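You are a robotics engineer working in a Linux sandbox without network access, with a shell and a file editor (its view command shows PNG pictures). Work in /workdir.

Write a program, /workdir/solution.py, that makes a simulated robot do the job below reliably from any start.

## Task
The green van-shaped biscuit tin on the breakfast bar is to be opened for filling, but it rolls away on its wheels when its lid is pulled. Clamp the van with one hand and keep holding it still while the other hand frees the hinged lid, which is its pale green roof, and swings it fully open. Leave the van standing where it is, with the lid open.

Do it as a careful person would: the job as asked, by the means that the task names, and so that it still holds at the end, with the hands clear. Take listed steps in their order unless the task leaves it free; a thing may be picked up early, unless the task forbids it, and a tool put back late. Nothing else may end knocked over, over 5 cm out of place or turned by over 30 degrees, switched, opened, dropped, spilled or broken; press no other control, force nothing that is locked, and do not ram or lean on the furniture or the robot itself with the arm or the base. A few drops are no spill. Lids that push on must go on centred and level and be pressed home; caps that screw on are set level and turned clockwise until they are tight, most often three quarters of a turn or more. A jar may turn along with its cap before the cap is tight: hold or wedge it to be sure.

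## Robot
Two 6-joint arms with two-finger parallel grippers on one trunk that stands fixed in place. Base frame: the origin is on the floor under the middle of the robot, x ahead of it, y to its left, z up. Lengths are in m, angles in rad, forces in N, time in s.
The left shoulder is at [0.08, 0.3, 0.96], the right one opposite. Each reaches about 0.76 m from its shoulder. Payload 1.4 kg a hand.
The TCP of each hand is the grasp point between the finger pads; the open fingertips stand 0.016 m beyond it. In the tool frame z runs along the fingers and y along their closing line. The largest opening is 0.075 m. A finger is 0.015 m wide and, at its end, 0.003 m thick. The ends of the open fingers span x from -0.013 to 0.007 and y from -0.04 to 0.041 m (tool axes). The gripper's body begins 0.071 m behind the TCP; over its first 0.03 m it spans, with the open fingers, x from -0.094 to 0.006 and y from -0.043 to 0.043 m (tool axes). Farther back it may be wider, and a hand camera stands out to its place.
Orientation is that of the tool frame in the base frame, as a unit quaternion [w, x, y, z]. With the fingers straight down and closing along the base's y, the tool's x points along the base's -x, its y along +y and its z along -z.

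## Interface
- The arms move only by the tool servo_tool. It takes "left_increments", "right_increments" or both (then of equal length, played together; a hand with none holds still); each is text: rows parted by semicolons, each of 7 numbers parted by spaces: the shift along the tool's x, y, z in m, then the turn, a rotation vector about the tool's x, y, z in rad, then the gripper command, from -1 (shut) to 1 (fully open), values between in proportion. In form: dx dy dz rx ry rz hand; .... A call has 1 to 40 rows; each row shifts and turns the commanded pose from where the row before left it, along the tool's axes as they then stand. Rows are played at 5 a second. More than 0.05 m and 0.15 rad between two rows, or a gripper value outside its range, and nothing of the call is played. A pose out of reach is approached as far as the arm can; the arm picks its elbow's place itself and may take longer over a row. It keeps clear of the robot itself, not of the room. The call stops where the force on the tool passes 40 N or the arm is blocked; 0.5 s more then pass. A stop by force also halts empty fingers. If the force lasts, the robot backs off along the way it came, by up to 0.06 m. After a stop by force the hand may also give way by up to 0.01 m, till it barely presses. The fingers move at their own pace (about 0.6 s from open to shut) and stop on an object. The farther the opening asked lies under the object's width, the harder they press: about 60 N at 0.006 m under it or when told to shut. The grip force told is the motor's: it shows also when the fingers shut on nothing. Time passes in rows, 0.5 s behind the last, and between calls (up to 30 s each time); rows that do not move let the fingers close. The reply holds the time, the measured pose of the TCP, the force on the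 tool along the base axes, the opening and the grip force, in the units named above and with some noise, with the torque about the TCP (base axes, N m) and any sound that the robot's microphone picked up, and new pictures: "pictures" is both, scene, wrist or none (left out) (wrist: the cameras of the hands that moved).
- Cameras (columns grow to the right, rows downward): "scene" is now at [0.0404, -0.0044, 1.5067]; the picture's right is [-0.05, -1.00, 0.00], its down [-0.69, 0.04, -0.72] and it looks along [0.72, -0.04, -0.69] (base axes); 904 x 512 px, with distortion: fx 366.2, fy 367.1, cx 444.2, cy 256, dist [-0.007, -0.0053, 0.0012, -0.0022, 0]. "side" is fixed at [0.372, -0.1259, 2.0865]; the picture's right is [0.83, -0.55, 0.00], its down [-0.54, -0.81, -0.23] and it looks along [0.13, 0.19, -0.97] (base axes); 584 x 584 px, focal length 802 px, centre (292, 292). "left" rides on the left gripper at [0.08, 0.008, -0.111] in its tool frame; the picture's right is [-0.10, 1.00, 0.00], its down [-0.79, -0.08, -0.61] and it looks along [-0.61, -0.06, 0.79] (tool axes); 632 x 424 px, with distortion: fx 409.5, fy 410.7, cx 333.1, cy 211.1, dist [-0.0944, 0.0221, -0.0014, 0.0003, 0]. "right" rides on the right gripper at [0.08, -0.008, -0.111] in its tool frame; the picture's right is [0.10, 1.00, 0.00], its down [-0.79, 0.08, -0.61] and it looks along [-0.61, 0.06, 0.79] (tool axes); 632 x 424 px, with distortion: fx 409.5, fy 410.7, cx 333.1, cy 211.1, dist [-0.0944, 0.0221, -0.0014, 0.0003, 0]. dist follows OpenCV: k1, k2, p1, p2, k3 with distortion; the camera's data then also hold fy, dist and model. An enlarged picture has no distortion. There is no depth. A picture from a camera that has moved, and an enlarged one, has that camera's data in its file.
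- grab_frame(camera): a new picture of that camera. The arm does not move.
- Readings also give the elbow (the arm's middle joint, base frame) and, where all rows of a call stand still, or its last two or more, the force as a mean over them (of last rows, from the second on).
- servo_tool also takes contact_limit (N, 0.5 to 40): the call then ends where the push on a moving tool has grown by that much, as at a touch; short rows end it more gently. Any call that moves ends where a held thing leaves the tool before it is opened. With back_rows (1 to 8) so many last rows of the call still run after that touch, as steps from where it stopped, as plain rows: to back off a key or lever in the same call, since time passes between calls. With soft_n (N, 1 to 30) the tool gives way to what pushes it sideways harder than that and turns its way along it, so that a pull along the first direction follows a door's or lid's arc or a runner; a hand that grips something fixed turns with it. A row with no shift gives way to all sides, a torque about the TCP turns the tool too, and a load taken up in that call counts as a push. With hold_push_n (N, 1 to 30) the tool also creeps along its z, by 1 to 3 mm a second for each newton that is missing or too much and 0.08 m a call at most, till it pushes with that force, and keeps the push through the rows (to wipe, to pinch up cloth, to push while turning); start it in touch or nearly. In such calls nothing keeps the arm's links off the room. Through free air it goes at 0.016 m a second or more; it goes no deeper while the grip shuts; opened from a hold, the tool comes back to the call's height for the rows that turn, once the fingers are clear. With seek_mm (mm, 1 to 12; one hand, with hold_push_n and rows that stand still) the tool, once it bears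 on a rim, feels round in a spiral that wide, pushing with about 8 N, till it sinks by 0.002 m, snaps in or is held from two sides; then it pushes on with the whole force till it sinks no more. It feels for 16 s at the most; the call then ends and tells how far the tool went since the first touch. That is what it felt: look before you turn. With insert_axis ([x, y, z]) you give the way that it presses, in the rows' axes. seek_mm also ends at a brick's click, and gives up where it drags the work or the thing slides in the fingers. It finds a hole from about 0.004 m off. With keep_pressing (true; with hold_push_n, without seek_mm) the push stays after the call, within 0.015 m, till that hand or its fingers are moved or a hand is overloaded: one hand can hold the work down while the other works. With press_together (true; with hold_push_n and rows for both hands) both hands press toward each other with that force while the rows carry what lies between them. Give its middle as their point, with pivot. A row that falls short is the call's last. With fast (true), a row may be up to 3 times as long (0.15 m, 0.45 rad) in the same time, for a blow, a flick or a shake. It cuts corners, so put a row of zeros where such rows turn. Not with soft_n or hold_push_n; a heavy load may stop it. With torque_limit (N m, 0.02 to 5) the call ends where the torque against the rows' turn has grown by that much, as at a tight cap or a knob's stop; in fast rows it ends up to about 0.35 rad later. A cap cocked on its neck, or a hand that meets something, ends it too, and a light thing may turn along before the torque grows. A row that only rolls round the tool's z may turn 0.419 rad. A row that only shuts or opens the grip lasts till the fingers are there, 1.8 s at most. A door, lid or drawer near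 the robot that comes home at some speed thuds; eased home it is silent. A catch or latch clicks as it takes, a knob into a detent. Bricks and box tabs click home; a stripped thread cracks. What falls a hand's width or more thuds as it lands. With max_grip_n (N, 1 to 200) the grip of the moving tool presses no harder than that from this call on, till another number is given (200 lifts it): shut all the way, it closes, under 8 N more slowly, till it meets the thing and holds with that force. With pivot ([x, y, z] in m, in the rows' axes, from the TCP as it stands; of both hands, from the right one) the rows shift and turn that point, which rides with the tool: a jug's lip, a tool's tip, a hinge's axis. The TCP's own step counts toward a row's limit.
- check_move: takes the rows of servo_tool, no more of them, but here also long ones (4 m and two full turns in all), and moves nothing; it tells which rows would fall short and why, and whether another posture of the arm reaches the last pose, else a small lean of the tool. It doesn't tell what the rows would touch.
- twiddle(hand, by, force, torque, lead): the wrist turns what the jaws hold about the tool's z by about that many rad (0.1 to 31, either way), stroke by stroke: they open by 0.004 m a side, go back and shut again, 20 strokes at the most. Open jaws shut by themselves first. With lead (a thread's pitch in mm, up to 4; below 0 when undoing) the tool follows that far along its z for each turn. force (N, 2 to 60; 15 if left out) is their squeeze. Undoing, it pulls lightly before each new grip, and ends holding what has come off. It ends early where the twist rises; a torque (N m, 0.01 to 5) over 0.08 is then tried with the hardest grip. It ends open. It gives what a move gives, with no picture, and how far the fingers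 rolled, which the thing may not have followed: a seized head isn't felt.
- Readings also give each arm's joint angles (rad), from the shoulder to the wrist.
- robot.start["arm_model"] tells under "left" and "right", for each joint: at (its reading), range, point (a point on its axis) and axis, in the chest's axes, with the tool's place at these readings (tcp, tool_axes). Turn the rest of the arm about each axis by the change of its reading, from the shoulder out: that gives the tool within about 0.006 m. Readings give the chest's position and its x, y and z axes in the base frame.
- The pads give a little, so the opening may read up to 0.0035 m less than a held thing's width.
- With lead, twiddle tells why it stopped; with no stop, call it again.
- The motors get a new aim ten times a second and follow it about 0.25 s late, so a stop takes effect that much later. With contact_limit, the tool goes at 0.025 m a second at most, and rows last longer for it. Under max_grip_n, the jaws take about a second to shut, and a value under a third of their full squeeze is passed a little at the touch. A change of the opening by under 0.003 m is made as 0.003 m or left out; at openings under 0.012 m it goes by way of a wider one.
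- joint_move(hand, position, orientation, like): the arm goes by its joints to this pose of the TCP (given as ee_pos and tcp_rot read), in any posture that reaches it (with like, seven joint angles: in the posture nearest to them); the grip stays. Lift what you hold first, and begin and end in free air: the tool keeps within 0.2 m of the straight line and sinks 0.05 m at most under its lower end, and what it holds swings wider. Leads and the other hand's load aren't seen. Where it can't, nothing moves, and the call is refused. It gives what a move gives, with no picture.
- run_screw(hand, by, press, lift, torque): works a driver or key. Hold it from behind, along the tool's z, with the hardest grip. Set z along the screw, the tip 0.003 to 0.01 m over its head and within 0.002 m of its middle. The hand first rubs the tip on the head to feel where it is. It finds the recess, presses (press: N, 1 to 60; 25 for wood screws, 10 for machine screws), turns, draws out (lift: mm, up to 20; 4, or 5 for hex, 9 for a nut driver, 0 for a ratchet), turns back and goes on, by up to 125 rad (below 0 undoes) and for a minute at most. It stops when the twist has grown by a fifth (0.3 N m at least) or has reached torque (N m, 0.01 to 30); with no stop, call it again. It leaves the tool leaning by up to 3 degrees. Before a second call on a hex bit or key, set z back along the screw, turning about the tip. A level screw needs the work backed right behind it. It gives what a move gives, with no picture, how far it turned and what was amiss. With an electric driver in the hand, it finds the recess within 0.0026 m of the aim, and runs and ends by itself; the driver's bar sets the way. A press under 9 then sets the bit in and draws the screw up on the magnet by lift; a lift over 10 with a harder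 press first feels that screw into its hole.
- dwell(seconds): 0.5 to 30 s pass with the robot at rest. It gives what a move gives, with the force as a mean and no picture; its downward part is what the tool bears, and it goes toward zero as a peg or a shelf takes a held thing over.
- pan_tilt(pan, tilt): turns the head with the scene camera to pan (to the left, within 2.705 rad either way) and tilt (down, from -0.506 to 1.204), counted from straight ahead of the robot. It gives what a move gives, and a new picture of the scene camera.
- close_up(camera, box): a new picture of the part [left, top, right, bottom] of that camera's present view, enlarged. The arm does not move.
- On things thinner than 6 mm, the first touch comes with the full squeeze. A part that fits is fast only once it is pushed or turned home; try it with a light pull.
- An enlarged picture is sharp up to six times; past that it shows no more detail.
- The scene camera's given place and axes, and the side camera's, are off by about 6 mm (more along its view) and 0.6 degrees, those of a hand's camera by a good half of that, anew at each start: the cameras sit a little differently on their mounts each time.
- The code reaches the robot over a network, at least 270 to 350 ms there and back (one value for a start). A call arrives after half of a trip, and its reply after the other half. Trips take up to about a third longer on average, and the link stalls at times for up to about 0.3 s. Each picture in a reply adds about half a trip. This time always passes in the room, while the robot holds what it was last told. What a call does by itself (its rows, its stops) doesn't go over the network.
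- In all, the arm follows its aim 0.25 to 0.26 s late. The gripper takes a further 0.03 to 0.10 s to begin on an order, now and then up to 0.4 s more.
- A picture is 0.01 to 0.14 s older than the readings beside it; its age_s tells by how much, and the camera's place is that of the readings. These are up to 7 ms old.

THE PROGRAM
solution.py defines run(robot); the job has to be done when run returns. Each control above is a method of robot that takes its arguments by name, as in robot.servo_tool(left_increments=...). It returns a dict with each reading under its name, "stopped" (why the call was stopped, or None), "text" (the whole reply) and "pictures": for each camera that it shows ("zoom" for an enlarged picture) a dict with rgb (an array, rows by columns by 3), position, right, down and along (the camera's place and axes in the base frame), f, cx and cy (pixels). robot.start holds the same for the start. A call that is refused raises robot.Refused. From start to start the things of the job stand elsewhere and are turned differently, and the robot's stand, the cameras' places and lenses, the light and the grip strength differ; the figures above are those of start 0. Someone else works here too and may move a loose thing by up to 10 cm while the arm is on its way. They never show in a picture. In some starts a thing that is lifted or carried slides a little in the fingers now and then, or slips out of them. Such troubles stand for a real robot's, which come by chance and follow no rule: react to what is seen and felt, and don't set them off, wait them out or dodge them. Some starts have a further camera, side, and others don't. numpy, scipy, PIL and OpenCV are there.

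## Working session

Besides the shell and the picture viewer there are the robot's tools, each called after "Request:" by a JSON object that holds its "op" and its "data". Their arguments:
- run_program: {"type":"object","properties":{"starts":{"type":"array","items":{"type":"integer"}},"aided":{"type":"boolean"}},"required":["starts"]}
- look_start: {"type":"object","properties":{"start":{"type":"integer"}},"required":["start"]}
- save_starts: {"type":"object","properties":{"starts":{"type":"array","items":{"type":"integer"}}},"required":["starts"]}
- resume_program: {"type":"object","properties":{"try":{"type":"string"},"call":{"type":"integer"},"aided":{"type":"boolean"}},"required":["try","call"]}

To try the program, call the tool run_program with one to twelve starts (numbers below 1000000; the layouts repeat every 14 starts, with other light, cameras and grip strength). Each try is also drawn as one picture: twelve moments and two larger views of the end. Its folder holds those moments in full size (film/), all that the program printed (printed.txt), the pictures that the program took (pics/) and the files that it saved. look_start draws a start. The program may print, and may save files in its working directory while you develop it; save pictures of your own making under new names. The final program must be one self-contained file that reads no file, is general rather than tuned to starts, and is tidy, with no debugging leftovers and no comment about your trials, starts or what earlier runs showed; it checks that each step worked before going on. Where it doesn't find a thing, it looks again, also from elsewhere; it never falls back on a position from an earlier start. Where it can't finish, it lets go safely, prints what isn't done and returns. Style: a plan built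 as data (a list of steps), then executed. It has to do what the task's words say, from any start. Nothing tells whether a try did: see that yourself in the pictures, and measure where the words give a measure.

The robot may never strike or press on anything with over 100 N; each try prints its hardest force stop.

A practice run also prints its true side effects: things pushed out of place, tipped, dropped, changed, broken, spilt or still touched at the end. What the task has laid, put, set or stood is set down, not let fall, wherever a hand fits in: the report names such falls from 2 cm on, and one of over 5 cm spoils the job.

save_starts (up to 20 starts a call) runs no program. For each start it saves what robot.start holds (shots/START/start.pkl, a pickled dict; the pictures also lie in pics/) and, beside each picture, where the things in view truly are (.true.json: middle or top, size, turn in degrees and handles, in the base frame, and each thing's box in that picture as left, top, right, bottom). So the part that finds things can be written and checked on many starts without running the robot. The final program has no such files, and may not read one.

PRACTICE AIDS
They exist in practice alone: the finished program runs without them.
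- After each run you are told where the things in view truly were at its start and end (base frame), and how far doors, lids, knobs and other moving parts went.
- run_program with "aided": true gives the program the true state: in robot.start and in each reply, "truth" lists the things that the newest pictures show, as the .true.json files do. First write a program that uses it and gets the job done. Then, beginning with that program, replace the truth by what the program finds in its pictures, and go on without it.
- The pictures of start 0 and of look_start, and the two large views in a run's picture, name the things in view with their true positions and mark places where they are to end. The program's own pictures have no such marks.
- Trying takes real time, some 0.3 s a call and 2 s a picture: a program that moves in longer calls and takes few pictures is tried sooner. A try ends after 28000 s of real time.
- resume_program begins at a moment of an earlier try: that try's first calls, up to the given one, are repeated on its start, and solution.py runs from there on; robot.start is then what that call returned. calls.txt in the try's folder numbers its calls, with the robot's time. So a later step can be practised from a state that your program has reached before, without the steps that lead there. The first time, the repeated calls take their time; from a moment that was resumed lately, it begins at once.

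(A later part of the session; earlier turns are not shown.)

View /workdir/pics/mont0.png

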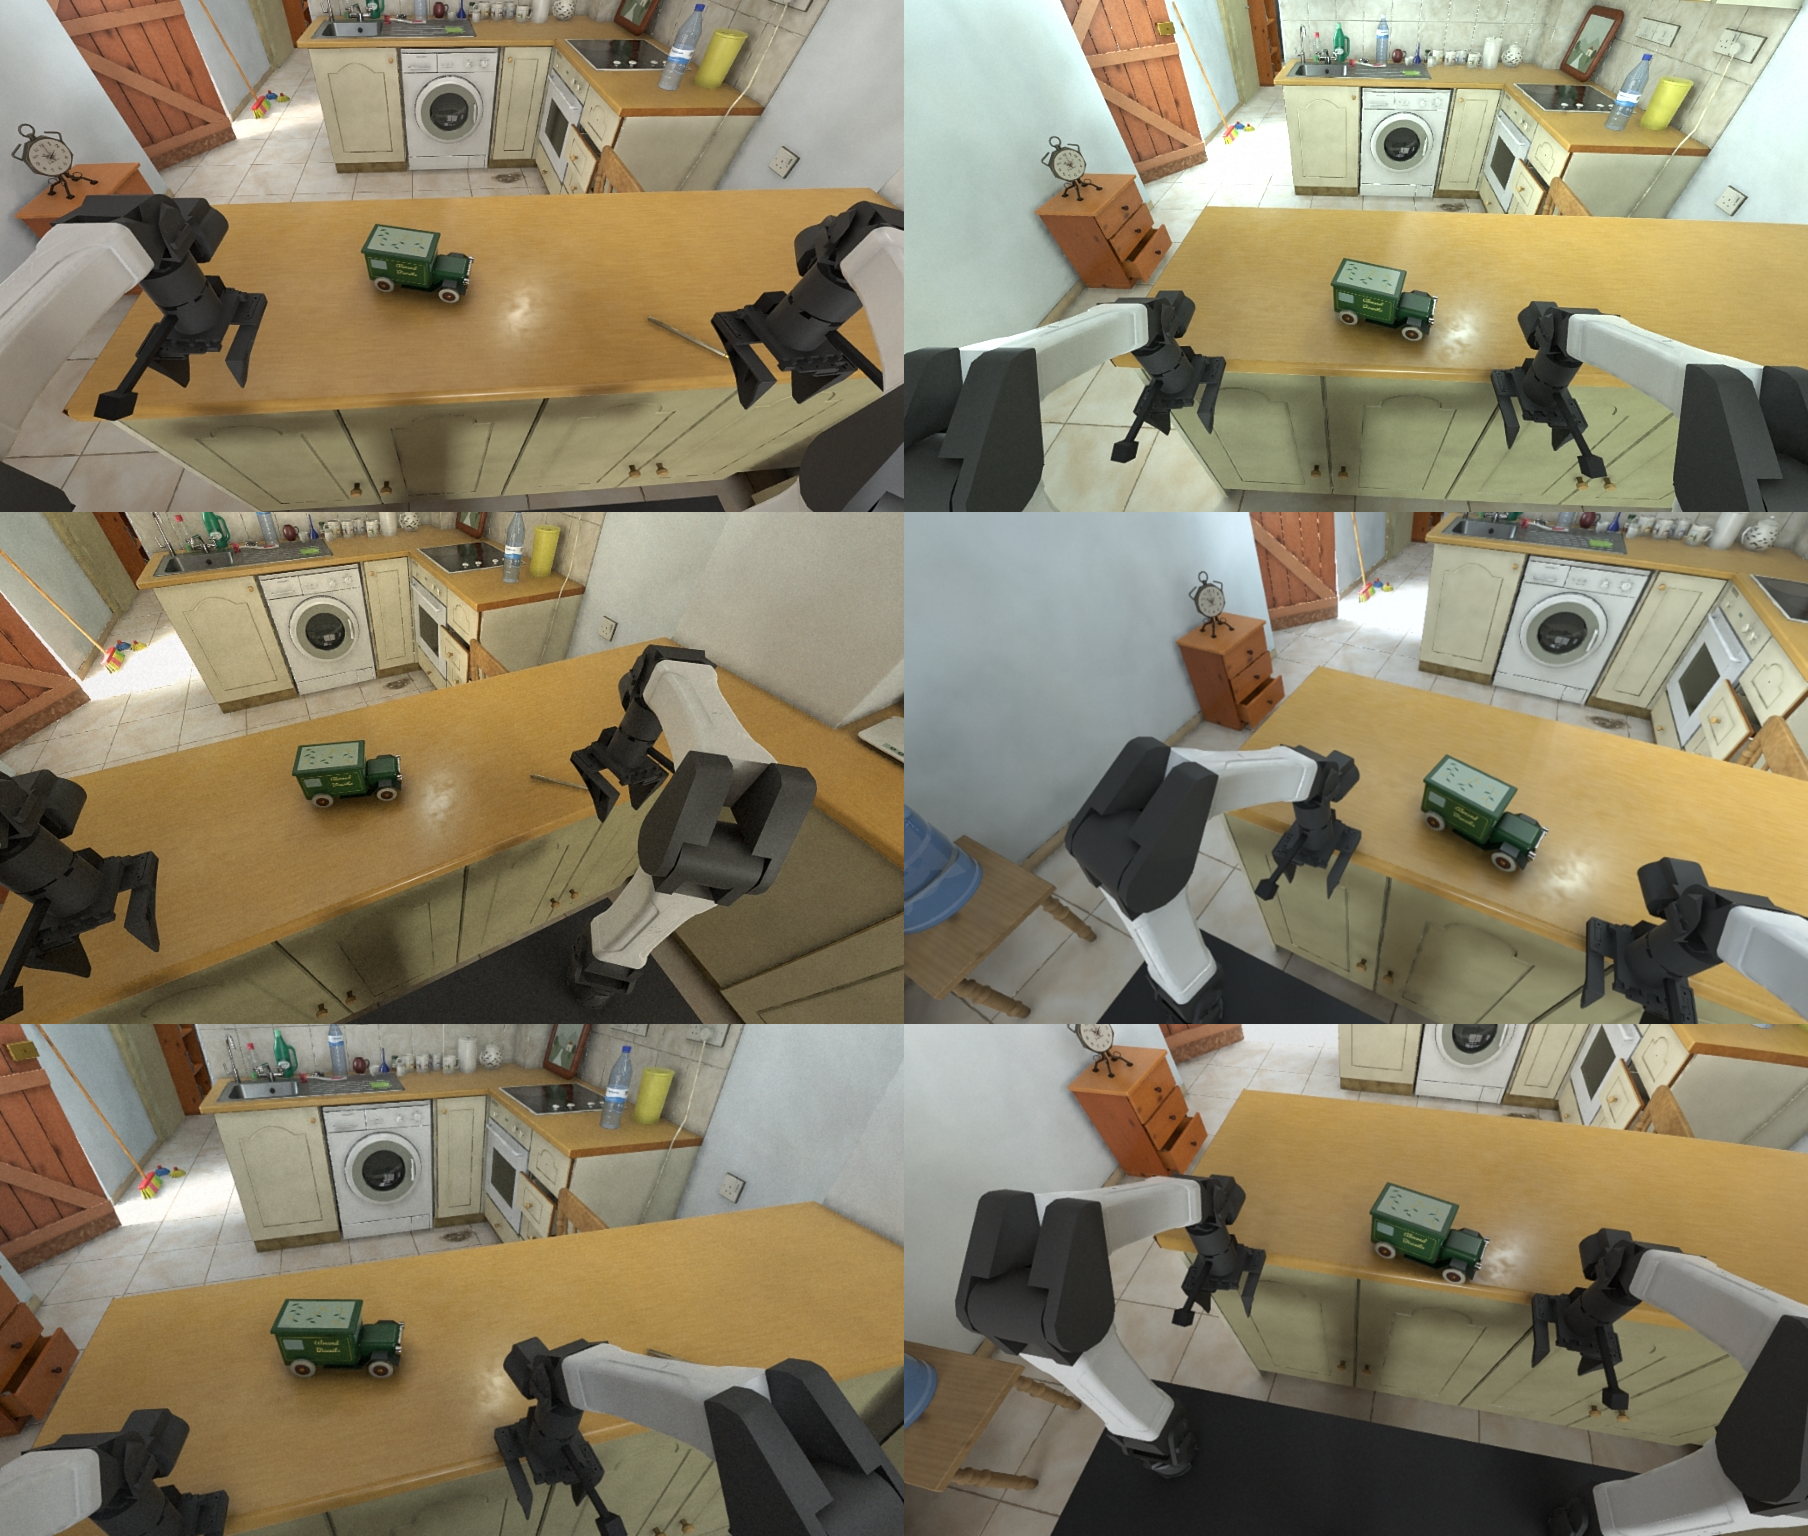

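View /workdir/pics/mont6.png

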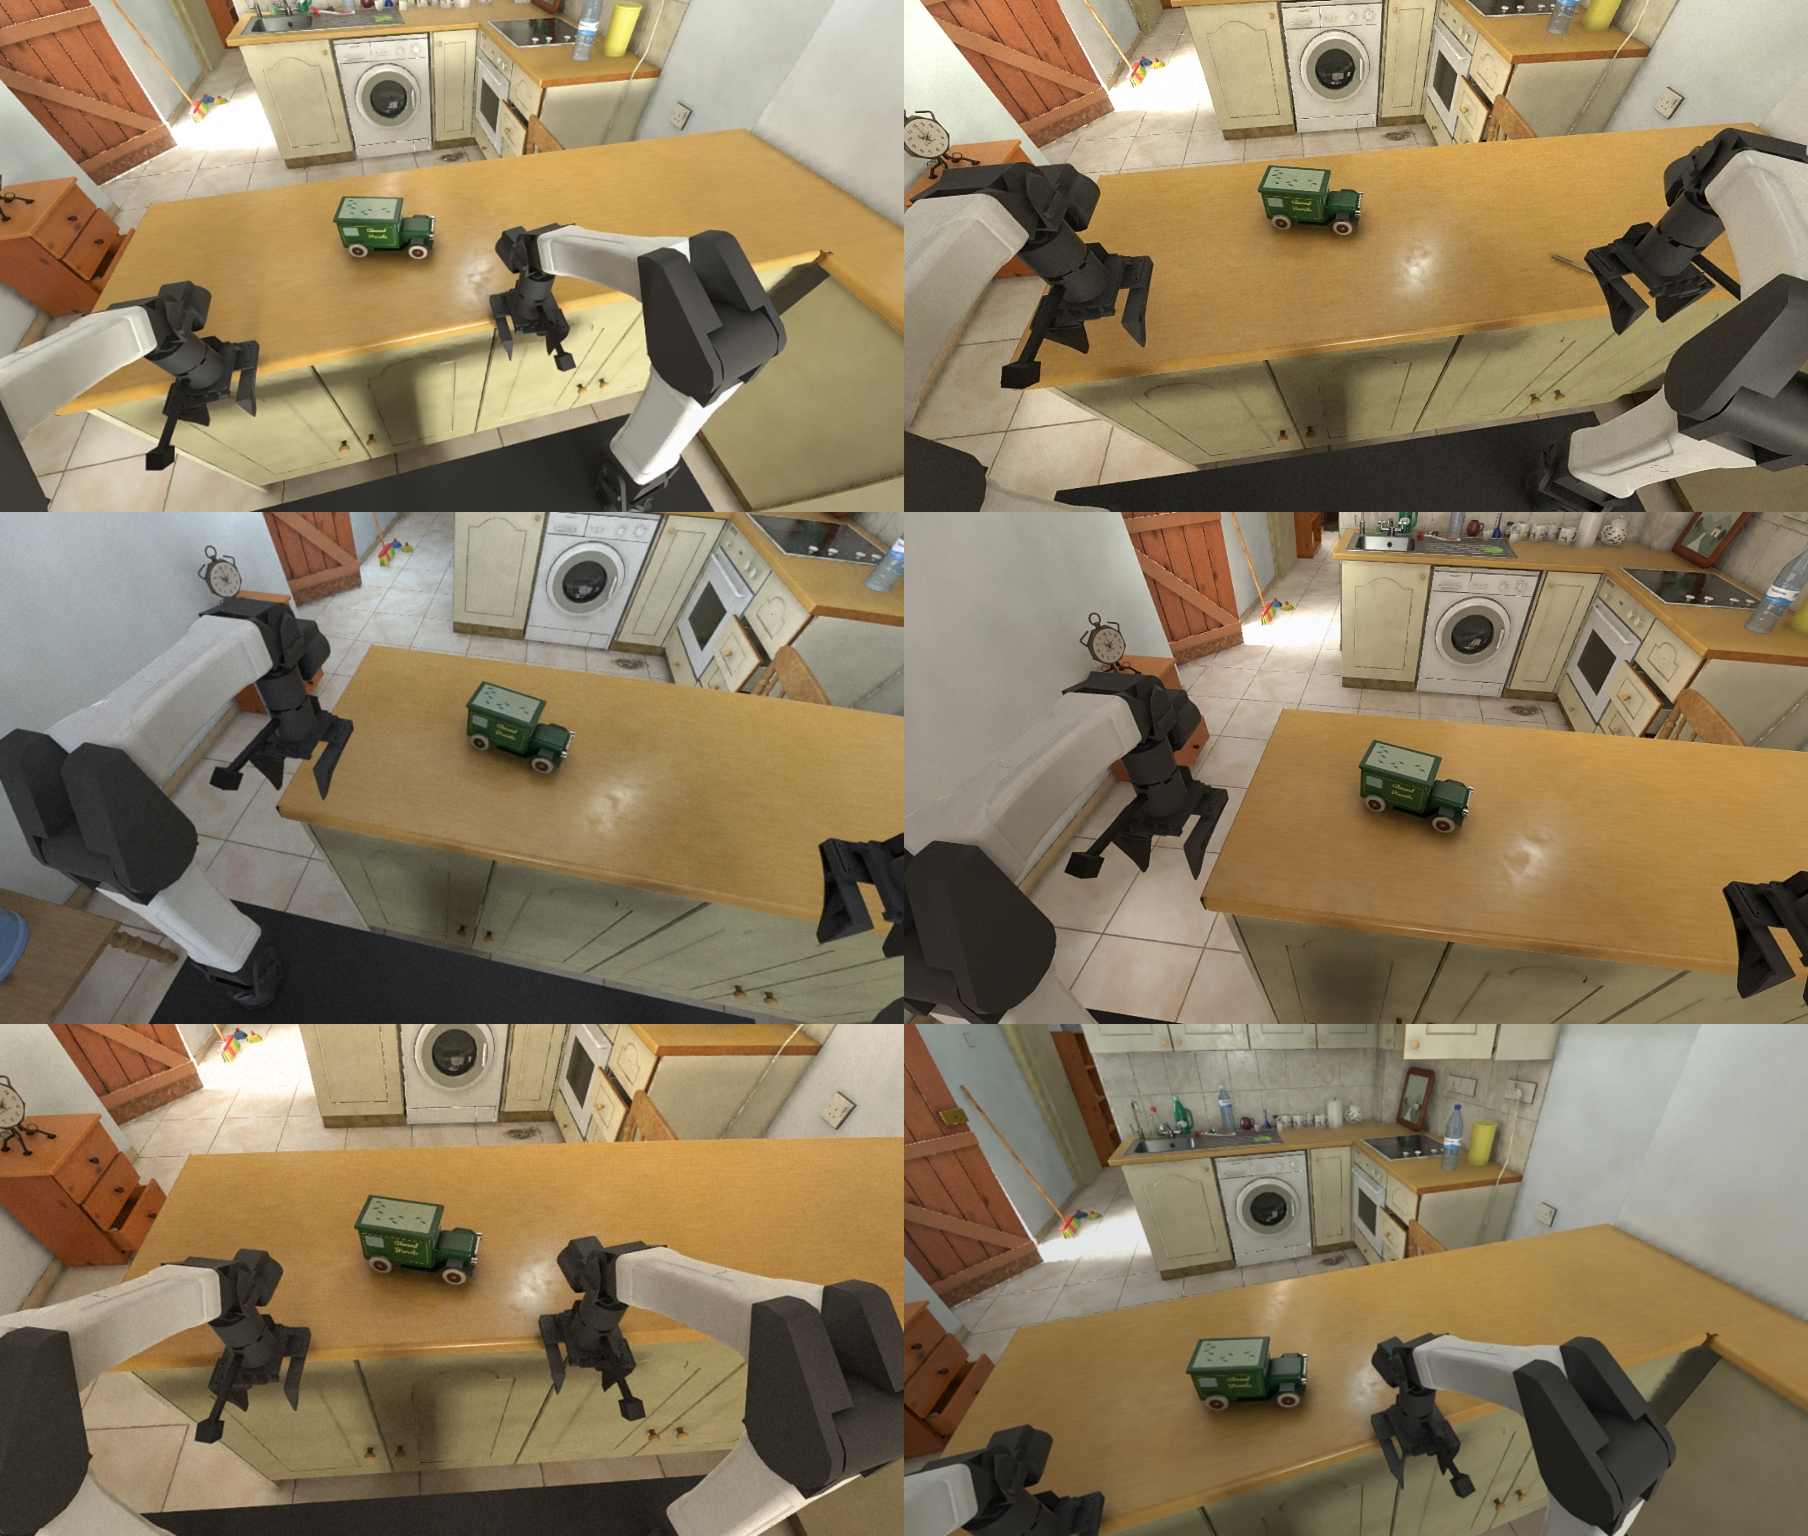

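```bash
cd /workdir; cat > solution.py <<'E'
import numpy as np
def proj(p, X):
    d=np.asarray(X)-p['position']
    return p['cx']+p['f']*d@p['right']/(d@p['along']), p['cy']+p['f']*d@p['down']/(d@p['along'])
def run(robot):
    t=robot.start['truth']
    print(t)
    things=t['things'] if isinstance(t,dict) and 'things' in t else t
    c=[x for x in things if x['name'].startswith('van')][0]['centre']
    for cam,h in (('scene',75),('side',100)):
        u,v=proj(robot.start['pictures'][cam],c)
        r=robot.close_up(camera=cam,box=[int(u-h),int(v-h*0.75),int(u+h),int(v+h*0.75)])
        print(r['text'])
        print({k:(v if k!='rgb' else v.shape) for k,v in r['pictures']['zoom'].items()})
E
```

```text
(no output)
```

Request:
{"op": "run_program", "data": {"starts": [5], "aided": true}}

```text
start 5: the program ran to its end; ended at 1 s after 2 calls; force stops 0; side effects: none; picture: runs/002_start5/film.png
truly, at the start (base frame, m): van-shaped biscuit tin middle [0.482, -0.048, 0.977], turned 75.0 degrees; biscuit tin lid middle [0.49, -0.015, 1.021], turned to -0.0 degrees (shut 0.0, open 110.0); front van wheels middle [0.463, -0.116, 0.941], turned to -0.0 degrees (shut 0.0, open 360.0); rear van wheels middle [0.498, 0.014, 0.941], turned to -0.0 degrees (shut 0.0, open 360.0); left bar cupboard left door middle [0.445, 0.267, 0.491], turned to 0.0 degrees (shut 0.0, open 90.0)
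truly, at the end (base frame, m): van-shaped biscuit tin middle [0.482, -0.048, 0.977], turned 75.0 degrees; biscuit tin lid middle [0.49, -0.015, 1.021], turned to -0.0 degrees (shut 0.0, open 110.0); front van wheels middle [0.463, -0.116, 0.941], turned to -0.0 degrees (shut 0.0, open 360.0); rear van wheels middle [0.498, 0.014, 0.941], turned to -0.0 degrees (shut 0.0, open 360.0); left bar cupboard left door middle [0.445, 0.267, 0.491], turned to 0.0 degrees (shut 0.0, open 90.0)
truly, parts that move: biscuit tin lid turns from 0 (shut) to 110 (open) degrees: -0 at the start, -0 to -0 on the way, -0 at the end; front van wheels turns from 0 (shut) to 360 (open) degrees: -0 at the start, -0 to -0 on the way, -0 at the end; rear van wheels turns from 0 (shut) to 360 (open) degrees: -0 at the start, -0 to -0 on the way, -0 at the end; left bar cupboard left door turns from 0 (shut) to 90 (open) degrees: 0 at the start, 0 to 0 on the way, 0 at the end
[{'name': 'van-shaped biscuit tin', 'centre': [0.482, -0.048, 0.977], 'size': [0.2, 0.078, 0.078], 'yaw': 75.0, 'tilt': 0, 'foot_top_z': [0.938, 1.016]}, {'name': 'biscuit tin lid', 'centre': [0.49, -0.015, 1.021], 'handles': [[0.473, -0.081, 1.02]], 'moves': 'turns', 'axis': [-0.97, 0.26, 0.0], 'pivot': [0.508, 0.05, 1.018], 'now': -0.0, 'shut_open': [0.0, 110.0]}, {'name': 'front van wheels', 'centre': [0.463, -0.116, 0.941], 'moves': 'turns', 'axis': [-0.97, 0.26, 0.0], 'pivot': [0.463, -0.116, 0.941], 'now': -0.0, 'shut_open': [0.0, 360.0]}, {'name': 'rear van wheels', 'centre': [0.498, 0.014, 0.941], 'moves': 'turns', 'axis': [-0.97, 0.26, 0.0], 'pivot': [0.498, 0.014, 0.941], 'now': -0.0, 'shut_open': [0.0, 360.0]}, {'name': 'left bar cupboard left door', 'centre': [0.445, 0.267, 0.491], 'handles': [[0.414, 0.114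, 0.36]], 'moves': 'turns', 'axis': [0.0, 0.0, -1.0], 'pivot': [0.437, 0.457, 0.1], 'now': 0.0, 'shut_open': [0.0, 90.0]}]
4.53 times; it has an f, cx and cy of its own
{'position': array([0.0258, 0.0136, 1.4881]), 'right': array([ 0.1861, -0.9825,  0.    ]), 'down': array([-0.8248, -0.1563, -0.5434]), 'along': array([ 0.5339,  0.1011, -0.8395]), 'f': 1664.5, 'cx': 88.6, 'cy': 481.3, 'age_s': 0.027, 'rgb': (513, 904, 3)}
2.92 times; it has an f, cx and cy of its own
{'position': array([ 0.4591, -0.2775,  1.9413]), 'right': array([0.9569, 0.2906, 0.    ]), 'down': array([ 0.275 , -0.9057, -0.3226]), 'along': array([-0.0937,  0.3087, -0.9465]), 'f': 2342.6, 'cx': 81.8, 'cy': 32.1, 'age_s': 0.016, 'rgb': (584, 584, 3)}
```

```bash
cd /workdir; ls -R runs/002_start5; cat runs/002_start5/calls.txt; python3 -c "import mujoco;print(mujoco.__version__)"
```

```text
runs/002_start5:
calls.txt
film
film.png
pics
printed.txt
solution.py

runs/002_start5/film:
00_0s.png
01_0s.png
02_0s.png
03_0s.png
04_0s.png
05_0s.png
06_1s.png
07_1s.png
08_1s.png
09_1s.png
10_1s.png
11_1s.png

runs/002_start5/pics:
000_left.json
000_left.png
000_right.json
000_right.png
000_scene.json
000_scene.png
000_side.json
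000_side.png
001_zoom.json
001_zoom.png
002_zoom.json
002_zoom.png
1 0.2 s close_up
2 0.8 s close_up
3.10.0
```

View /workdir/runs/002_start5/film.png

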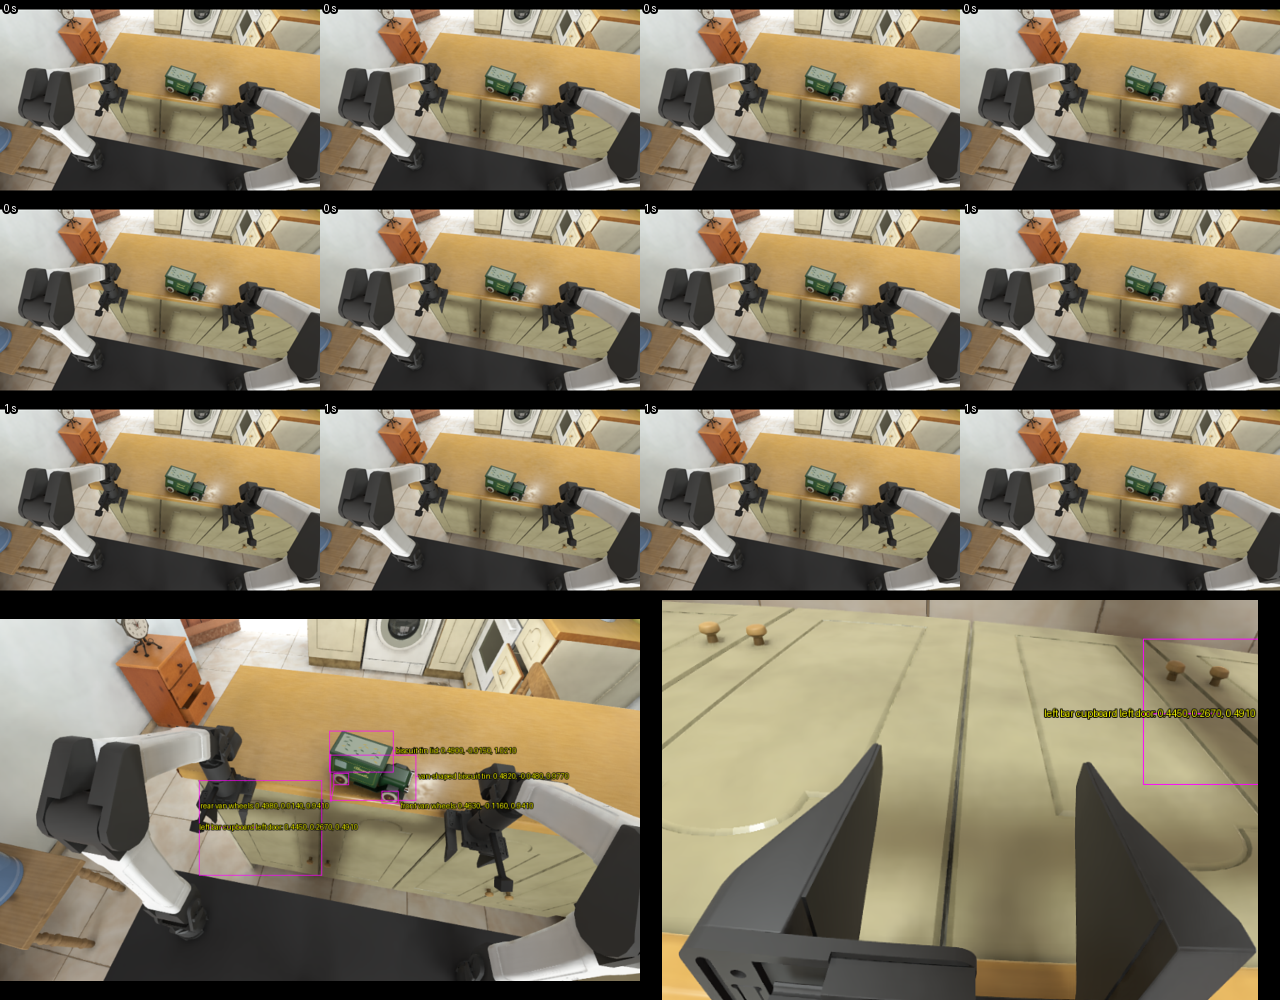

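View /workdir/runs/002_start5/pics/001_zoom.png

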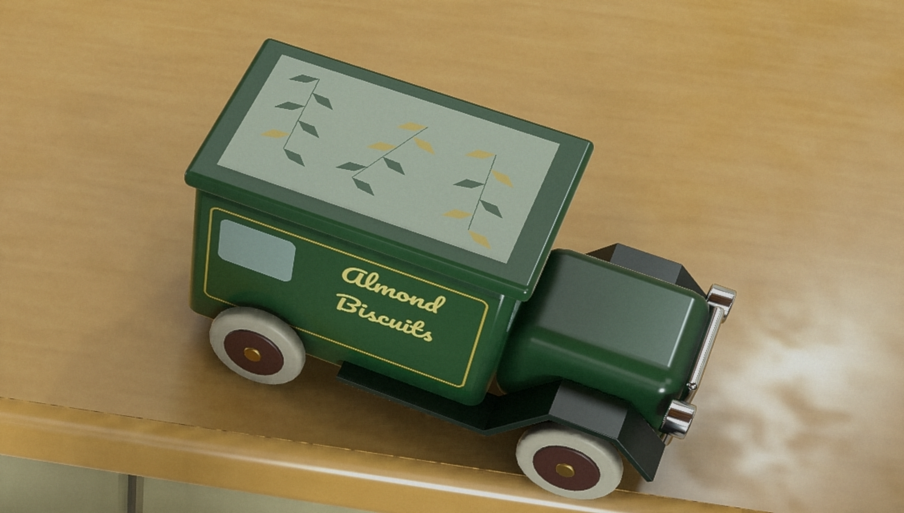

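View /workdir/runs/002_start5/pics/002_zoom.png

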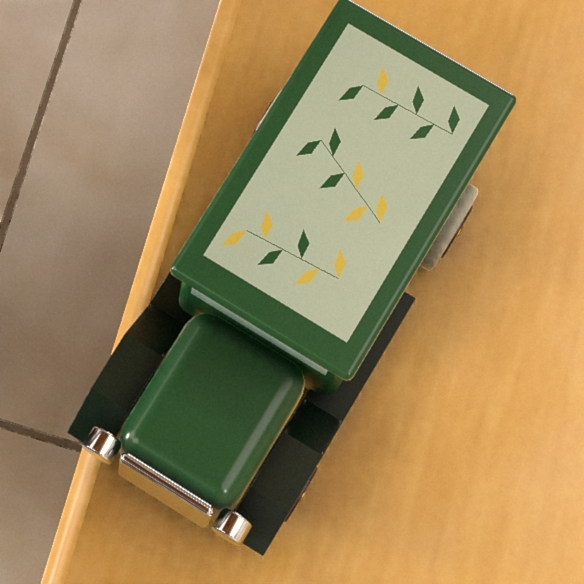

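```bash
mkdir -p /workdir/dev; cd /workdir/dev; cat > kin.py <<'E'
import numpy as np
from scipy.spatial.transform import Rotation as Rot
from scipy.optimize import least_squares

def unit(v):
    v=np.asarray(v,float); return v/np.linalg.norm(v)
def rot(v): return Rot.from_rotvec(v).as_matrix()
def rotvec(R): return Rot.from_matrix(R).as_rotvec()
def pose(R,p):
    T=np.eye(4); T[:3,:3]=R; T[:3,3]=p; return T
def frame(z,x):
    z=unit(z); x=unit(np.asarray(x,float)-z*np.dot(x,z)); return np.column_stack([x,np.cross(z,x),z])
def quat_R(q): return Rot.from_quat([q[1],q[2],q[3],q[0]]).as_matrix()
def R_quat(R):
    x,y,z,w=Rot.from_matrix(R).as_quat(); return [float(w),float(x),float(y),float(z)]

class Kin:
    def __init__(s,start,hand):
        m=start['arm_model'][hand]
        s.idx=[0,1,3,4,5,6]
        s.at=np.array(m['at'])[s.idx]; s.rng=np.array(m['range'])[s.idx]
        s.pt=np.array(m['point'])[s.idx]+np.array(start['chest position']); s.ax=np.array([unit(a) for a in np.array(m['axis'])[s.idx]])
        U,_,V=np.linalg.svd(np.array(m['tool_axes']).T)
        s.T0=pose(U@V,np.array(m['tcp'])+np.array(start['chest position']))
    def chain(s,q):
        T=np.eye(4); out=[]
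        for i in range(6):
            R=rot(s.ax[i]*(q[i]-s.at[i])); T=T@pose(R,s.pt[i]-R@s.pt[i]); out.append(T)
        return out
    def fk(s,q): return s.chain(q)[-1]@s.T0
    def jac(s,q):
        c=s.chain(q); T=c[-1]@s.T0; J=np.zeros((6,6))
        for i in range(6):
            a=c[i][:3,:3]@s.ax[i]; p=c[i][:3,:3]@s.pt[i]+c[i][:3,3]
            J[:3,i]=np.cross(a,T[:3,3]-p); J[3:,i]=a
        return T,J
    def points(s,q):
        c=s.chain(q); return np.array([c[i][:3,:3]@s.pt[i]+c[i][:3,3] for i in range(6)])
    def ik(s,T,q0=None):
        q=np.array(s.at if q0 is None else q0,float)
        W=np.array([1,1,1,.2,.2,.2])
        for k in range(60):
            Tq,J=s.jac(q); e=np.r_[T[:3,3]-Tq[:3,3],rotvec(T[:3,:3]@Tq[:3,:3].T)]*W
            if np.linalg.norm(e)<1e-5: break
            J=J*W[:,None]
            dq=np.linalg.solve(J.T@J+1e-4*np.eye(6),J.T@e)
            dq*=min(1,0.4/np.abs(dq).max())
            q=np.clip(q+dq,s.rng[:,0],s.rng[:,1])
        return q,np.linalg.norm(e)
    def margin(s,q): return np.minimum(q-s.rng[:,0],s.rng[:,1]-q).min()
E
cat > reach.py <<'E'
from kin import *
import pickle
np.set_printoptions(precision=2,suppress=True,linewidth=200)
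d=pickle.load(open('../shots/0/start.pkl','rb'))
K={h:Kin(d,h) for h in ('left','right')}
for h in K: print(K[h].fk(K[h].at), quat_R(d[h+'_tcp_rot']))
Z=np.array([0,0,1.])
for c in ([.482,-.048],[.571,.016],[.631,.002],[.621,-.073]):
    a=np.radians(75); u=np.array([np.cos(a),np.sin(a),0]); w=np.cross(u,Z); o=np.r_[c,.92]
    print('van',c)
    for el in (20,35,50,65,90):
        for sg in (1,-1):
            e=np.radians(el); z=u*np.cos(e)-Z*np.sin(e); x=sg*(u*np.sin(e)+Z*np.cos(e))
            T=pose(frame(z,x),o-0.065*u+0.06*Z)
            q,err=K['right'].ik(T,[0.2,0.5,1.2,0.5,1.57,0])
            print('  hold',el,'cam up' if sg>0 else 'cam dn',q,round(err,4),round(K['right'].margin(q),2))
    for sg in (1,-1):
      for ang in (0,55,110):
        Rh=rot(-w*np.radians(ang)); piv=o+.1014*u+.098*Z
        T=pose(Rh@frame(w,sg*u),piv+Rh@(-0.12*u-0.055*w))
        q,err=K['left'].ik(T,[0.5,0.2,1.8,-0.5,1.57,0])
        print('  lid','cam rear' if sg>0 else 'cam front',ang,T[:3,3],q,round(err,4),round(K['left'].margin(q),2))
E
python3 reach.py
```

```text
[[-1.    0.01  0.    0.31]
 [ 0.01  1.   -0.    0.3 ]
 [-0.   -0.   -1.    1.03]
 [ 0.    0.    0.    1.  ]] [[-1.    0.01  0.01]
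 [ 0.01  1.   -0.01]
 [-0.01 -0.01 -1.  ]]
[[-1.    0.    0.    0.24]
 [ 0.    1.   -0.01 -0.46]
 [-0.   -0.01 -1.    1.03]
 [ 0.    0.    0.    1.  ]] [[-1.    0.01 -0.  ]
 [ 0.01  1.   -0.01]
 [-0.   -0.01 -1.  ]]
van [0.482, -0.048]
  hold 20 cam up [ 0.06  0.37  2.11 -0.05  0.47  2.06] 0.0586 0.0
  hold 20 cam dn [ 0.14  0.24  1.93  0.15  0.53 -0.67] 0.0 0.49
  hold 35 cam up [0.09 0.32 1.92 0.44 0.69 2.06] 0.0166 0.0
  hold 35 cam dn [ 0.21  0.29  1.68  0.59  0.76 -0.84] 0.0 0.72
  hold 50 cam up [0.14 0.33 1.73 0.77 0.94 2.06] 0.0045 0.0
  hold 50 cam dn [ 0.3   0.4   1.42  0.91  0.99 -0.89] 0.0 0.63
  hold 65 cam up [0.22 0.38 1.51 1.04 1.19 2.06] 0.0062 0.0
  hold 65 cam dn [ 0.38  0.55  1.11  1.2   1.23 -0.88] 0.0 0.34
  hold 90 cam up [0.36 0.61 1.02 1.51 1.57 2.06] 0.0263 0.0
  hold 90 cam dn [ 0.51  1.06  0.2   1.54  1.57 -0.8 ] 0.0425 0.0
  lid cam rear 0 [ 0.42 -0.05  1.02] [ 1.07  0.49  2.09 -1.01  2.38 -1.57] 0.0 0.49
  lid cam rear 55 [ 0.44 -0.    1.12] [ 0.93  0.07  2.03 -0.53  2.24 -0.61] 0.0 0.86
  lid cam rear 110 [0.47 0.1  1.13] [ 0.51 -0.22  2.21 -0.42  1.82  0.35] 0.0 0.84
  lid cam front 0 [ 0.42 -0.05  1.02] [ 0.89  0.33  2.35 -1.11  2.2   1.57] 0.0 0.43
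  lid cam front 55 [ 0.44 -0.    1.12] [ 0.8   0.09  2.34 -0.86  2.11  2.06] 0.0964 0.0
  lid cam front 110 [0.47 0.1  1.13] [ 0.64 -0.02  2.43 -0.84  1.94 -2.06] 0.15 0.0
van [0.571, 0.016]
  hold 20 cam up [0.15 2.06 0.03 1.54 0.39 2.06] 0.3744 0.0
  hold 20 cam dn [ 0.25  0.59  1.45  0.17  0.61 -0.55] 0.0 0.58
  hold 35 cam up [0.21 0.65 1.44 0.48 0.75 2.06] 0.0486 0.0
  hold 35 cam dn [ 0.3   0.7   1.07  0.71  0.81 -0.73] 0.0 0.77
  hold 50 cam up [0.25 0.71 1.15 0.89 0.98 2.06] 0.0295 0.0
  hold 50 cam dn [ 0.37  1.08  0.24  1.36  1.02 -0.81] 0.0003 0.18
  hold 65 cam up [0.3  0.89 0.7  1.31 1.21 2.06] 0.0252 0.0
  hold 65 cam dn [ 0.43  0.9   0.6   1.26  1.24 -0.81] 0.0311 0.27
  hold 90 cam up [0.42 1.17 0.03 1.54 1.6  2.06] 0.0723 0.0
  hold 90 cam dn [ 0.53  1.    0.47  1.36  1.57 -0.79] 0.0771 0.17
  lid cam rear 0 [0.51 0.01 1.02] [ 0.8   0.5   2.08 -1.    2.11 -1.57] 0.0 0.49
  lid cam rear 55 [0.53 0.06 1.12] [ 0.63  0.13  1.96 -0.52  1.94 -0.61] 0.0 1.02
  lid cam rear 110 [0.55 0.17 1.13] [ 0.22  0.02  2.   -0.45  1.53  0.35] 0.0 1.06
  lid cam front 0 [0.51 0.01 1.02] [ 0.59  0.39  2.25 -1.07  1.9   1.57] 0.0 0.47
  lid cam front 55 [0.53 0.06 1.12] [ 0.49  0.2   2.21 -0.84  1.8   2.06] 0.0965 0.0
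  lid cam front 110 [0.55 0.17 1.13] [ 0.33  0.16  2.23 -0.82  1.64 -2.06] 0.1501 0.0
van [0.631, 0.002]
  hold 20 cam up [0.14 0.88 1.27 0.17 0.53 2.06] 0.0823 0.0
  hold 20 cam dn [ 0.2   0.85  0.99  0.41  0.57 -0.61] 0.0 0.53
  hold 35 cam up [0.14 2.06 0.03 1.54 0.66 2.04] 0.417 0.0
  hold 35 cam dn [ 0.25  1.11  0.33  1.07  0.78 -0.79] 0.0055 0.3
  hold 50 cam up [0.2  1.2  0.24 1.34 0.96 2.06] 0.0179 0.0
  hold 50 cam dn [ 0.31  1.    0.5   1.16  1.   -0.85] 0.0399 0.37
  hold 65 cam up [0.25 1.01 0.53 1.33 1.19 2.06] 0.0354 0.0
  hold 65 cam dn [ 0.37  1.02  0.43  1.33  1.22 -0.88] 0.0735 0.2
  hold 90 cam up [0.35 1.18 0.11 1.54 1.59 2.06] 0.0747 0.0
  hold 90 cam dn [ 0.46  1.04  0.43  1.35  1.57 -0.86] 0.102 0.18
  lid cam rear 0 [ 0.57 -0.    1.02] [ 0.72  0.65  1.81 -0.89  2.03 -1.57] 0.0 0.49
  lid cam rear 55 [0.59 0.05 1.12] [ 0.58  0.34  1.69 -0.47  1.89 -0.61] 0.0 1.07
  lid cam rear 110 [0.61 0.15 1.13] [ 0.22  0.25  1.73 -0.41  1.53  0.35] 0.0 1.12
  lid cam front 0 [ 0.57 -0.    1.02] [ 0.54  0.56  1.97 -0.96  1.84  1.57] 0.0 0.49
  lid cam front 55 [0.59 0.05 1.12] [ 0.45  0.4   1.94 -0.76  1.76  2.06] 0.0965 0.0
  lid cam front 110 [0.61 0.15 1.13] [ 0.31  0.37  1.96 -0.76  1.62 -2.06] 0.1501 0.0
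van [0.621, -0.073]
  hold 20 cam up [-0.    0.85  1.28  0.4   0.43  2.06] 0.0343 0.0
  hold 20 cam dn [ 0.05  0.79  1.06  0.58  0.47 -0.81] 0.0 0.43
  hold 35 cam up [0.02 0.88 1.   0.88 0.66 2.03] 0.0 0.03
  hold 35 cam dn [ 0.11  1.02  0.47  1.17  0.7  -0.97] 0.0 0.36
  hold 50 cam up [0.06 1.42 0.03 1.54 0.91 1.97] 0.0735 0.0
  hold 50 cam dn [ 0.18  1.2   0.03  1.52  0.95 -1.  ] 0.0263 0.0
  hold 65 cam up [0.11 0.99 0.54 1.39 1.16 2.  ] 0.0218 0.06
  hold 65 cam dn [ 0.25  0.95  0.53  1.33  1.19 -1.  ] 0.0448 0.2
  hold 90 cam up [0.22 1.19 0.03 1.54 1.57 2.06] 0.0636 0.0
  hold 90 cam dn [ 0.36  1.02  0.43  1.37  1.58 -0.97] 0.0808 0.17
  lid cam rear 0 [ 0.56 -0.08  1.02] [ 0.85  0.8   1.54 -0.77  2.16 -1.57] 0.0 0.49
  lid cam rear 55 [ 0.58 -0.03  1.12] [ 0.72  0.49  1.49 -0.4   2.03 -0.61] 0.0 1.07
  lid cam rear 110 [0.6  0.08 1.13] [ 0.4   0.3   1.67 -0.4   1.71  0.35] 0.0 1.14
  lid cam front 0 [ 0.56 -0.08  1.02] [ 0.69  0.66  1.79 -0.88  2.    1.57] 0.0 0.49
  lid cam front 55 [ 0.58 -0.03  1.12] [ 0.61  0.5   1.79 -0.71  1.92  2.06] 0.0965 0.0
  lid cam front 110 [0.6  0.08 1.13] [ 0.49  0.43  1.86 -0.73  1.8  -2.06] 0.1501 0.0
```

```bash
cd /workdir/dev; cat > base.py <<'E'
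np.set_printoptions(precision=4,suppress=True,linewidth=200)
Z=np.array([0,0,1.])
class Rig:
    def __init__(s,robot):
        s.robot=robot; s.r=dict(robot.start); s.K={h:Kin(robot.start,h) for h in ('left','right')}
        s.grip={'left':1.,'right':1.}
        s.cmd={h:s.tcp(h) for h in s.K}
    def tcp(s,h): return pose(quat_R(s.r[h+'_tcp_rot']),s.r[h+'_ee_pos'])
    def q(s,h): return np.array(s.r[h+'_joint angles'])[[0,1,3,4,5,6]]
    def note(s,r):
        s.r.update(r); return r
    def rows(s,h,path,grips=None):
        out=[]; T=s.cmd[h]
        for i,N in enumerate(path):
            D=np.linalg.inv(T)@N; T=N
            g=s.grip[h] if grips is None else grips[i]
            out.append(' '.join('%.5f'%v for v in np.r_[D[:3,3],rotvec(D[:3,:3]),g]))
        return ';'.join(out)
    def play(s,paths,grips={},**kw):
        n=max(len(p) for p in paths.values())
        paths={h:list(p)+[p[-1]]*(n-len(p)) for h,p in paths.items()}
        for k in range(0,n,40):
            a={h+'_increments':s.rows(h,p[k:k+40],grips[h][k:k+40] if h in grips else None) for h,p in paths.items()}
            r=s.note(s.robot.servo_tool(**a,**kw))
            for h,p in paths.items():
                s.cmd[h]=p[k:k+40][-1]
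                if h in grips: s.grip[h]=grips[h][k:k+40][-1]
            if r['stopped']:
                print('STOPPED',r['stopped']); break
        return r
    def line(s,A,B,step=0.03,turn=0.1):
        D=rotvec(B[:3,:3]@A[:3,:3].T); d=B[:3,3]-A[:3,3]
        n=max(1,int(np.ceil(max(np.linalg.norm(d)/step,np.linalg.norm(D)/turn))))
        return [pose(rot(D*k/n)@A[:3,:3],A[:3,3]+d*k/n) for k in range(1,n+1)]
    def jpath(s,h,A,B,seed=None):
        K=s.K[h]; qa,_=K.ik(A,s.q(h)); qb,e=K.ik(B,qa if seed is None else seed)
        if e>1e-3: print('unreachable',h,e,qb)
        for n in range(1,200):
            P=[K.fk(qa+(qb-qa)*k/n) for k in range(n+1)]
            if all(np.linalg.norm(a[:3,3]-b[:3,3])<0.035 and np.linalg.norm(rotvec(a[:3,:3].T@b[:3,:3]))<0.12 for a,b in zip(P,P[1:])): break
        return P[1:]
    def show(s,h,tag=''):
        T=s.tcp(h); C=s.cmd[h]
        print(tag,h,'t=%.1f'%s.r['time_s'],'pos',T[:3,3],'err mm',np.round((T[:3,3]-C[:3,3])*1e3,1),'deg',np.round(np.degrees(rotvec(T[:3,:3]@C[:3,:3].T)),1),'F',s.r[h+'_contact_force'],'M',s.r[h+'_torque'],'w',s.r[h+'_width'],s.r[h+'_gripper_force'])
def shifted(T,d):
    T=T.copy(); T[:3,3]+=d; return T
def van_truth(r):
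    t=[x for x in r['truth'] if x['name'].startswith('van')][0]
    a=np.radians(t['yaw']); u=np.array([np.cos(a),np.sin(a),0]); return np.r_[t['centre'][:2],.92],u,np.cross(u,Z)
def zoom(robot,cam,pic,X,h):
    d=np.asarray(X)-pic['position']
    u,v=pic['cx']+pic['f']*d@pic['right']/(d@pic['along']), pic['cy']+pic['f']*d@pic['down']/(d@pic['along'])
    H,W=pic['rgb'].shape[:2]; k=H/W
    u=np.clip(u,h,W-h); v=np.clip(v,h*k,H-h*k)
    return robot.close_up(camera=cam,box=[int(u-h),int(v-h*k),int(u+h),int(v+h*k)])
E
cat > mk.sh <<'E'
#!/bin/bash
cd /workdir/dev; cat kin.py base.py "$@" > ../solution.py
E
chmod +x mk.sh
cat > e1.py <<'E'
def run(robot):
    g=Rig(robot); o,u,w=van_truth(robot.start)
    up={h:g.line(g.cmd[h],shifted(g.cmd[h],[0,0,1.12-g.cmd[h][2,3]])) for h in g.K}
    r=g.play(up); print(r['text'])
    for h in g.K: g.show(h,'up')
    for k in range(3):
        g.play({h:[g.cmd[h]]*2 for h in g.K})
        for h in g.K: g.show(h,'still')
    e=np.radians(30)
    R=pose(frame(u*np.cos(e)-Z*np.sin(e),-Z),o-0.16*u+0.09*Z)
    L=pose(frame(w,u),o-0.02*u-0.10*w+0.10*Z)
    r=g.play({'left':g.jpath('left',g.cmd['left'],shifted(L,.06*Z-.03*w),[0.5,0.2,1.8,-0.5,1.57,-1]),'right':g.jpath('right',g.cmd['right'],shifted(R,.08*Z-.03*u))})
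    for h in g.K: g.show(h,'pre')
    r=g.play({'left':g.line(g.cmd['left'],L),'right':g.line(g.cmd['right'],R)},pictures='both')
    for h in g.K: g.show(h,'near')
    print(r['text'])
    for k in range(2):
        g.play({h:[g.cmd[h]]*2 for h in g.K})
        for h in g.K: g.show(h,'still')
    zoom(robot,'left',r['pictures']['left'],o-0.02*u-.04*w+.09*Z,120)
    zoom(robot,'right',r['pictures']['right'],o-0.06*u+.07*Z,150)
    zoom(robot,'scene',r['pictures']['scene'],o-0.06*u-.05*w+.07*Z,170)
    zoom(robot,'side',robot.start['pictures']['side'],o-0.06*u-.05*w+.07*Z,200)
E
./mk.sh e1.py
```

```text
(no output)
```

Request:
{"op": "run_program", "data": {"starts": [0], "aided": true}}

```text
start 0: the program crashed; ended at 5 s after 5 calls; force stops 0; side effects: none; picture: runs/003_start0/film.png
truly, at the start (base frame, m): van-shaped biscuit tin middle [0.571, 0.016, 0.977], turned 75.0 degrees; biscuit tin lid middle [0.579, 0.049, 1.021], turned to -0.0 degrees (shut 0.0, open 110.0); ballpoint pen middle [0.399, -0.482, 0.924], turned -130.0 degrees; rear van wheels middle [0.587, 0.078, 0.941], turned to 0.0 degrees (shut 0.0, open 360.0); front van wheels middle [0.552, -0.052, 0.941], turned to 0.0 degrees (shut 0.0, open 360.0)
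truly, at the end (base frame, m): van-shaped biscuit tin middle [0.571, 0.016, 0.977], turned 75.0 degrees; biscuit tin lid middle [0.579, 0.049, 1.021], turned to -0.0 degrees (shut 0.0, open 110.0); ballpoint pen middle [0.399, -0.482, 0.924], turned -130.0 degrees; rear van wheels middle [0.587, 0.078, 0.941], turned to 0.0 degrees (shut 0.0, open 360.0); front van wheels middle [0.552, -0.052, 0.941], turned to 0.0 degrees (shut 0.0, open 360.0)
truly, parts that move: biscuit tin lid turns from 0 (shut) to 110 (open) degrees: -0 at the start, -0 to -0 on the way, -0 at the end; rear van wheels turns from 0 (shut) to 360 (open) degrees: 0 at the start, 0 to 0 on the way, 0 at the end; front van wheels turns from 0 (shut) to 360 (open) degrees: 0 at the start, 0 to 0 on the way, 0 at the end
_joint angles: [-0.632, 0.023, 0.0, 1.583, 1.531, 1.578, -0.627]
right_elbow: [0.0811, -0.3151, 1.2239]
right hand out of reach, approached as far as the arm can: row 1 (row 1: joint 4 at its end (1 is at the shoulder); short by 0.027 m and 0.0 rad)
left joints allow a turn about the tool's z of: [2.094, -2.094]
right joints allow a turn about the tool's z of: [2.618, -1.047]
chest position: [-0.0001, 0.0, 0.96]
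chest axes: [[1.0, 0.0, 0.0], [0.0, 1.0, 0.0], [0.0, 0.0, 1.0]]
head pan, tilt: [-0.051, 0.764]
up left t=0.9 pos [0.3059 0.2975 1.0334] err mm [ -0.2  -0.3 -86.6] deg [ 0.   0.1 -0.1] F [-0.6, -0.1, -0.4] M [0.0, -0.02, 0.01] w 0.075 0.1
up right t=0.9 pos [ 0.2364 -0.4629  1.0349] err mm [ -0.2   0.2 -85.1] deg [0. 0. 0.] F [-0.1, 1.3, -1.5] M [0.0, -0.01, 0.0] w 0.075 0.1
still left t=2.2 pos [0.3059 0.2975 1.0334] err mm [ -0.2  -0.3 -86.6] deg [ 0.   0.1 -0.1] F [-1.0, -0.6, -1.3] M [0.03, -0.02, -0.02] w 0.075 0.0
still right t=2.2 pos [ 0.2364 -0.4629  1.0349] err mm [ -0.2   0.2 -85.1] deg [0. 0. 0.] F [-1.0, 0.7, -1.1] M [-0.01, -0.03, -0.01] w 0.075 0.0
still left t=3.4 pos [0.3059 0.2975 1.0335] err mm [ -0.2  -0.3 -86.5] deg [ 0.   0.1 -0.1] F [-0.2, 0.0, -0.7] M [0.01, 0.01, -0.04] w 0.075 0.1
still right t=3.4 pos [ 0.2364 -0.4629  1.035 ] err mm [ -0.2   0.2 -85. ] deg [0. 0. 0.] F [-0.9, 1.4, -1.5] M [0.0, -0.02, 0.03] w 0.075 0.0
still left t=4.6 pos [0.3059 0.2975 1.0335] err mm [ -0.2  -0.3 -86.5] deg [ 0.   0.1 -0.1] F [-1.0, -0.2, -1.1] M [0.01, -0.02, 0.01] w 0.075 0.1
still right t=4.6 pos [ 0.2364 -0.4629  1.035 ] err mm [ -0.2   0.2 -85. ] deg [0. 0. 0.] F [-0.9, 0.3, -0.8] M [0.01, -0.03, 0.0] w 0.075 0.1
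Traceback (most recent call last):
  File "solution.py", line 117, in run
    r=g.play({'left':g.jpath('left',g.cmd['left'],shifted(L,.06*Z-.03*w),[0.5,0.2,1.8,-0.5,1.57,-1]),'right':g.jpath('right',g.cmd['right'],shifted(R,.08*Z-.03*u))})
  File "solution.py", line 74, in play
    r=s.note(s.robot.servo_tool(**a,**kw))
             ~~~~~~~~~~~~~~~~~~^^^^^^^^^^
Refused: row 1 steps farther than a row can; nothing moved
```

```bash
cd /workdir/dev; cat >> base.py <<'E'
def rise(g,h,z=1.12):
    A=g.cmd[h]; out=g.line(A,shifted(A,[0,0,max(0,1.0-A[2,3])])) if A[2,3]<0.995 else []
    B=out[-1] if out else A
    side=np.cross(Z,unit([B[0,3]-.06,B[1,3]-(.3 if h=='left' else -.3),0]))
    C=pose(rot(-side*0.6)@B[:3,:3],[B[0,3],B[1,3],z])
    return out+g.line(B,C)
E
python3 - <<'E'
s=open('/workdir/dev/e1.py').read()
s=s.replace("up={h:g.line(g.cmd[h],shifted(g.cmd[h],[0,0,1.12-g.cmd[h][2,3]])) for h in g.K}","up={h:rise(g,h) for h in g.K}")
s=s.replace("r=g.play(up); print(r['text'])","r=g.play(up)")
open('/workdir/dev/e1.py','w').write(s)
E
./mk.sh e1.py
```

```text
(no output)
```

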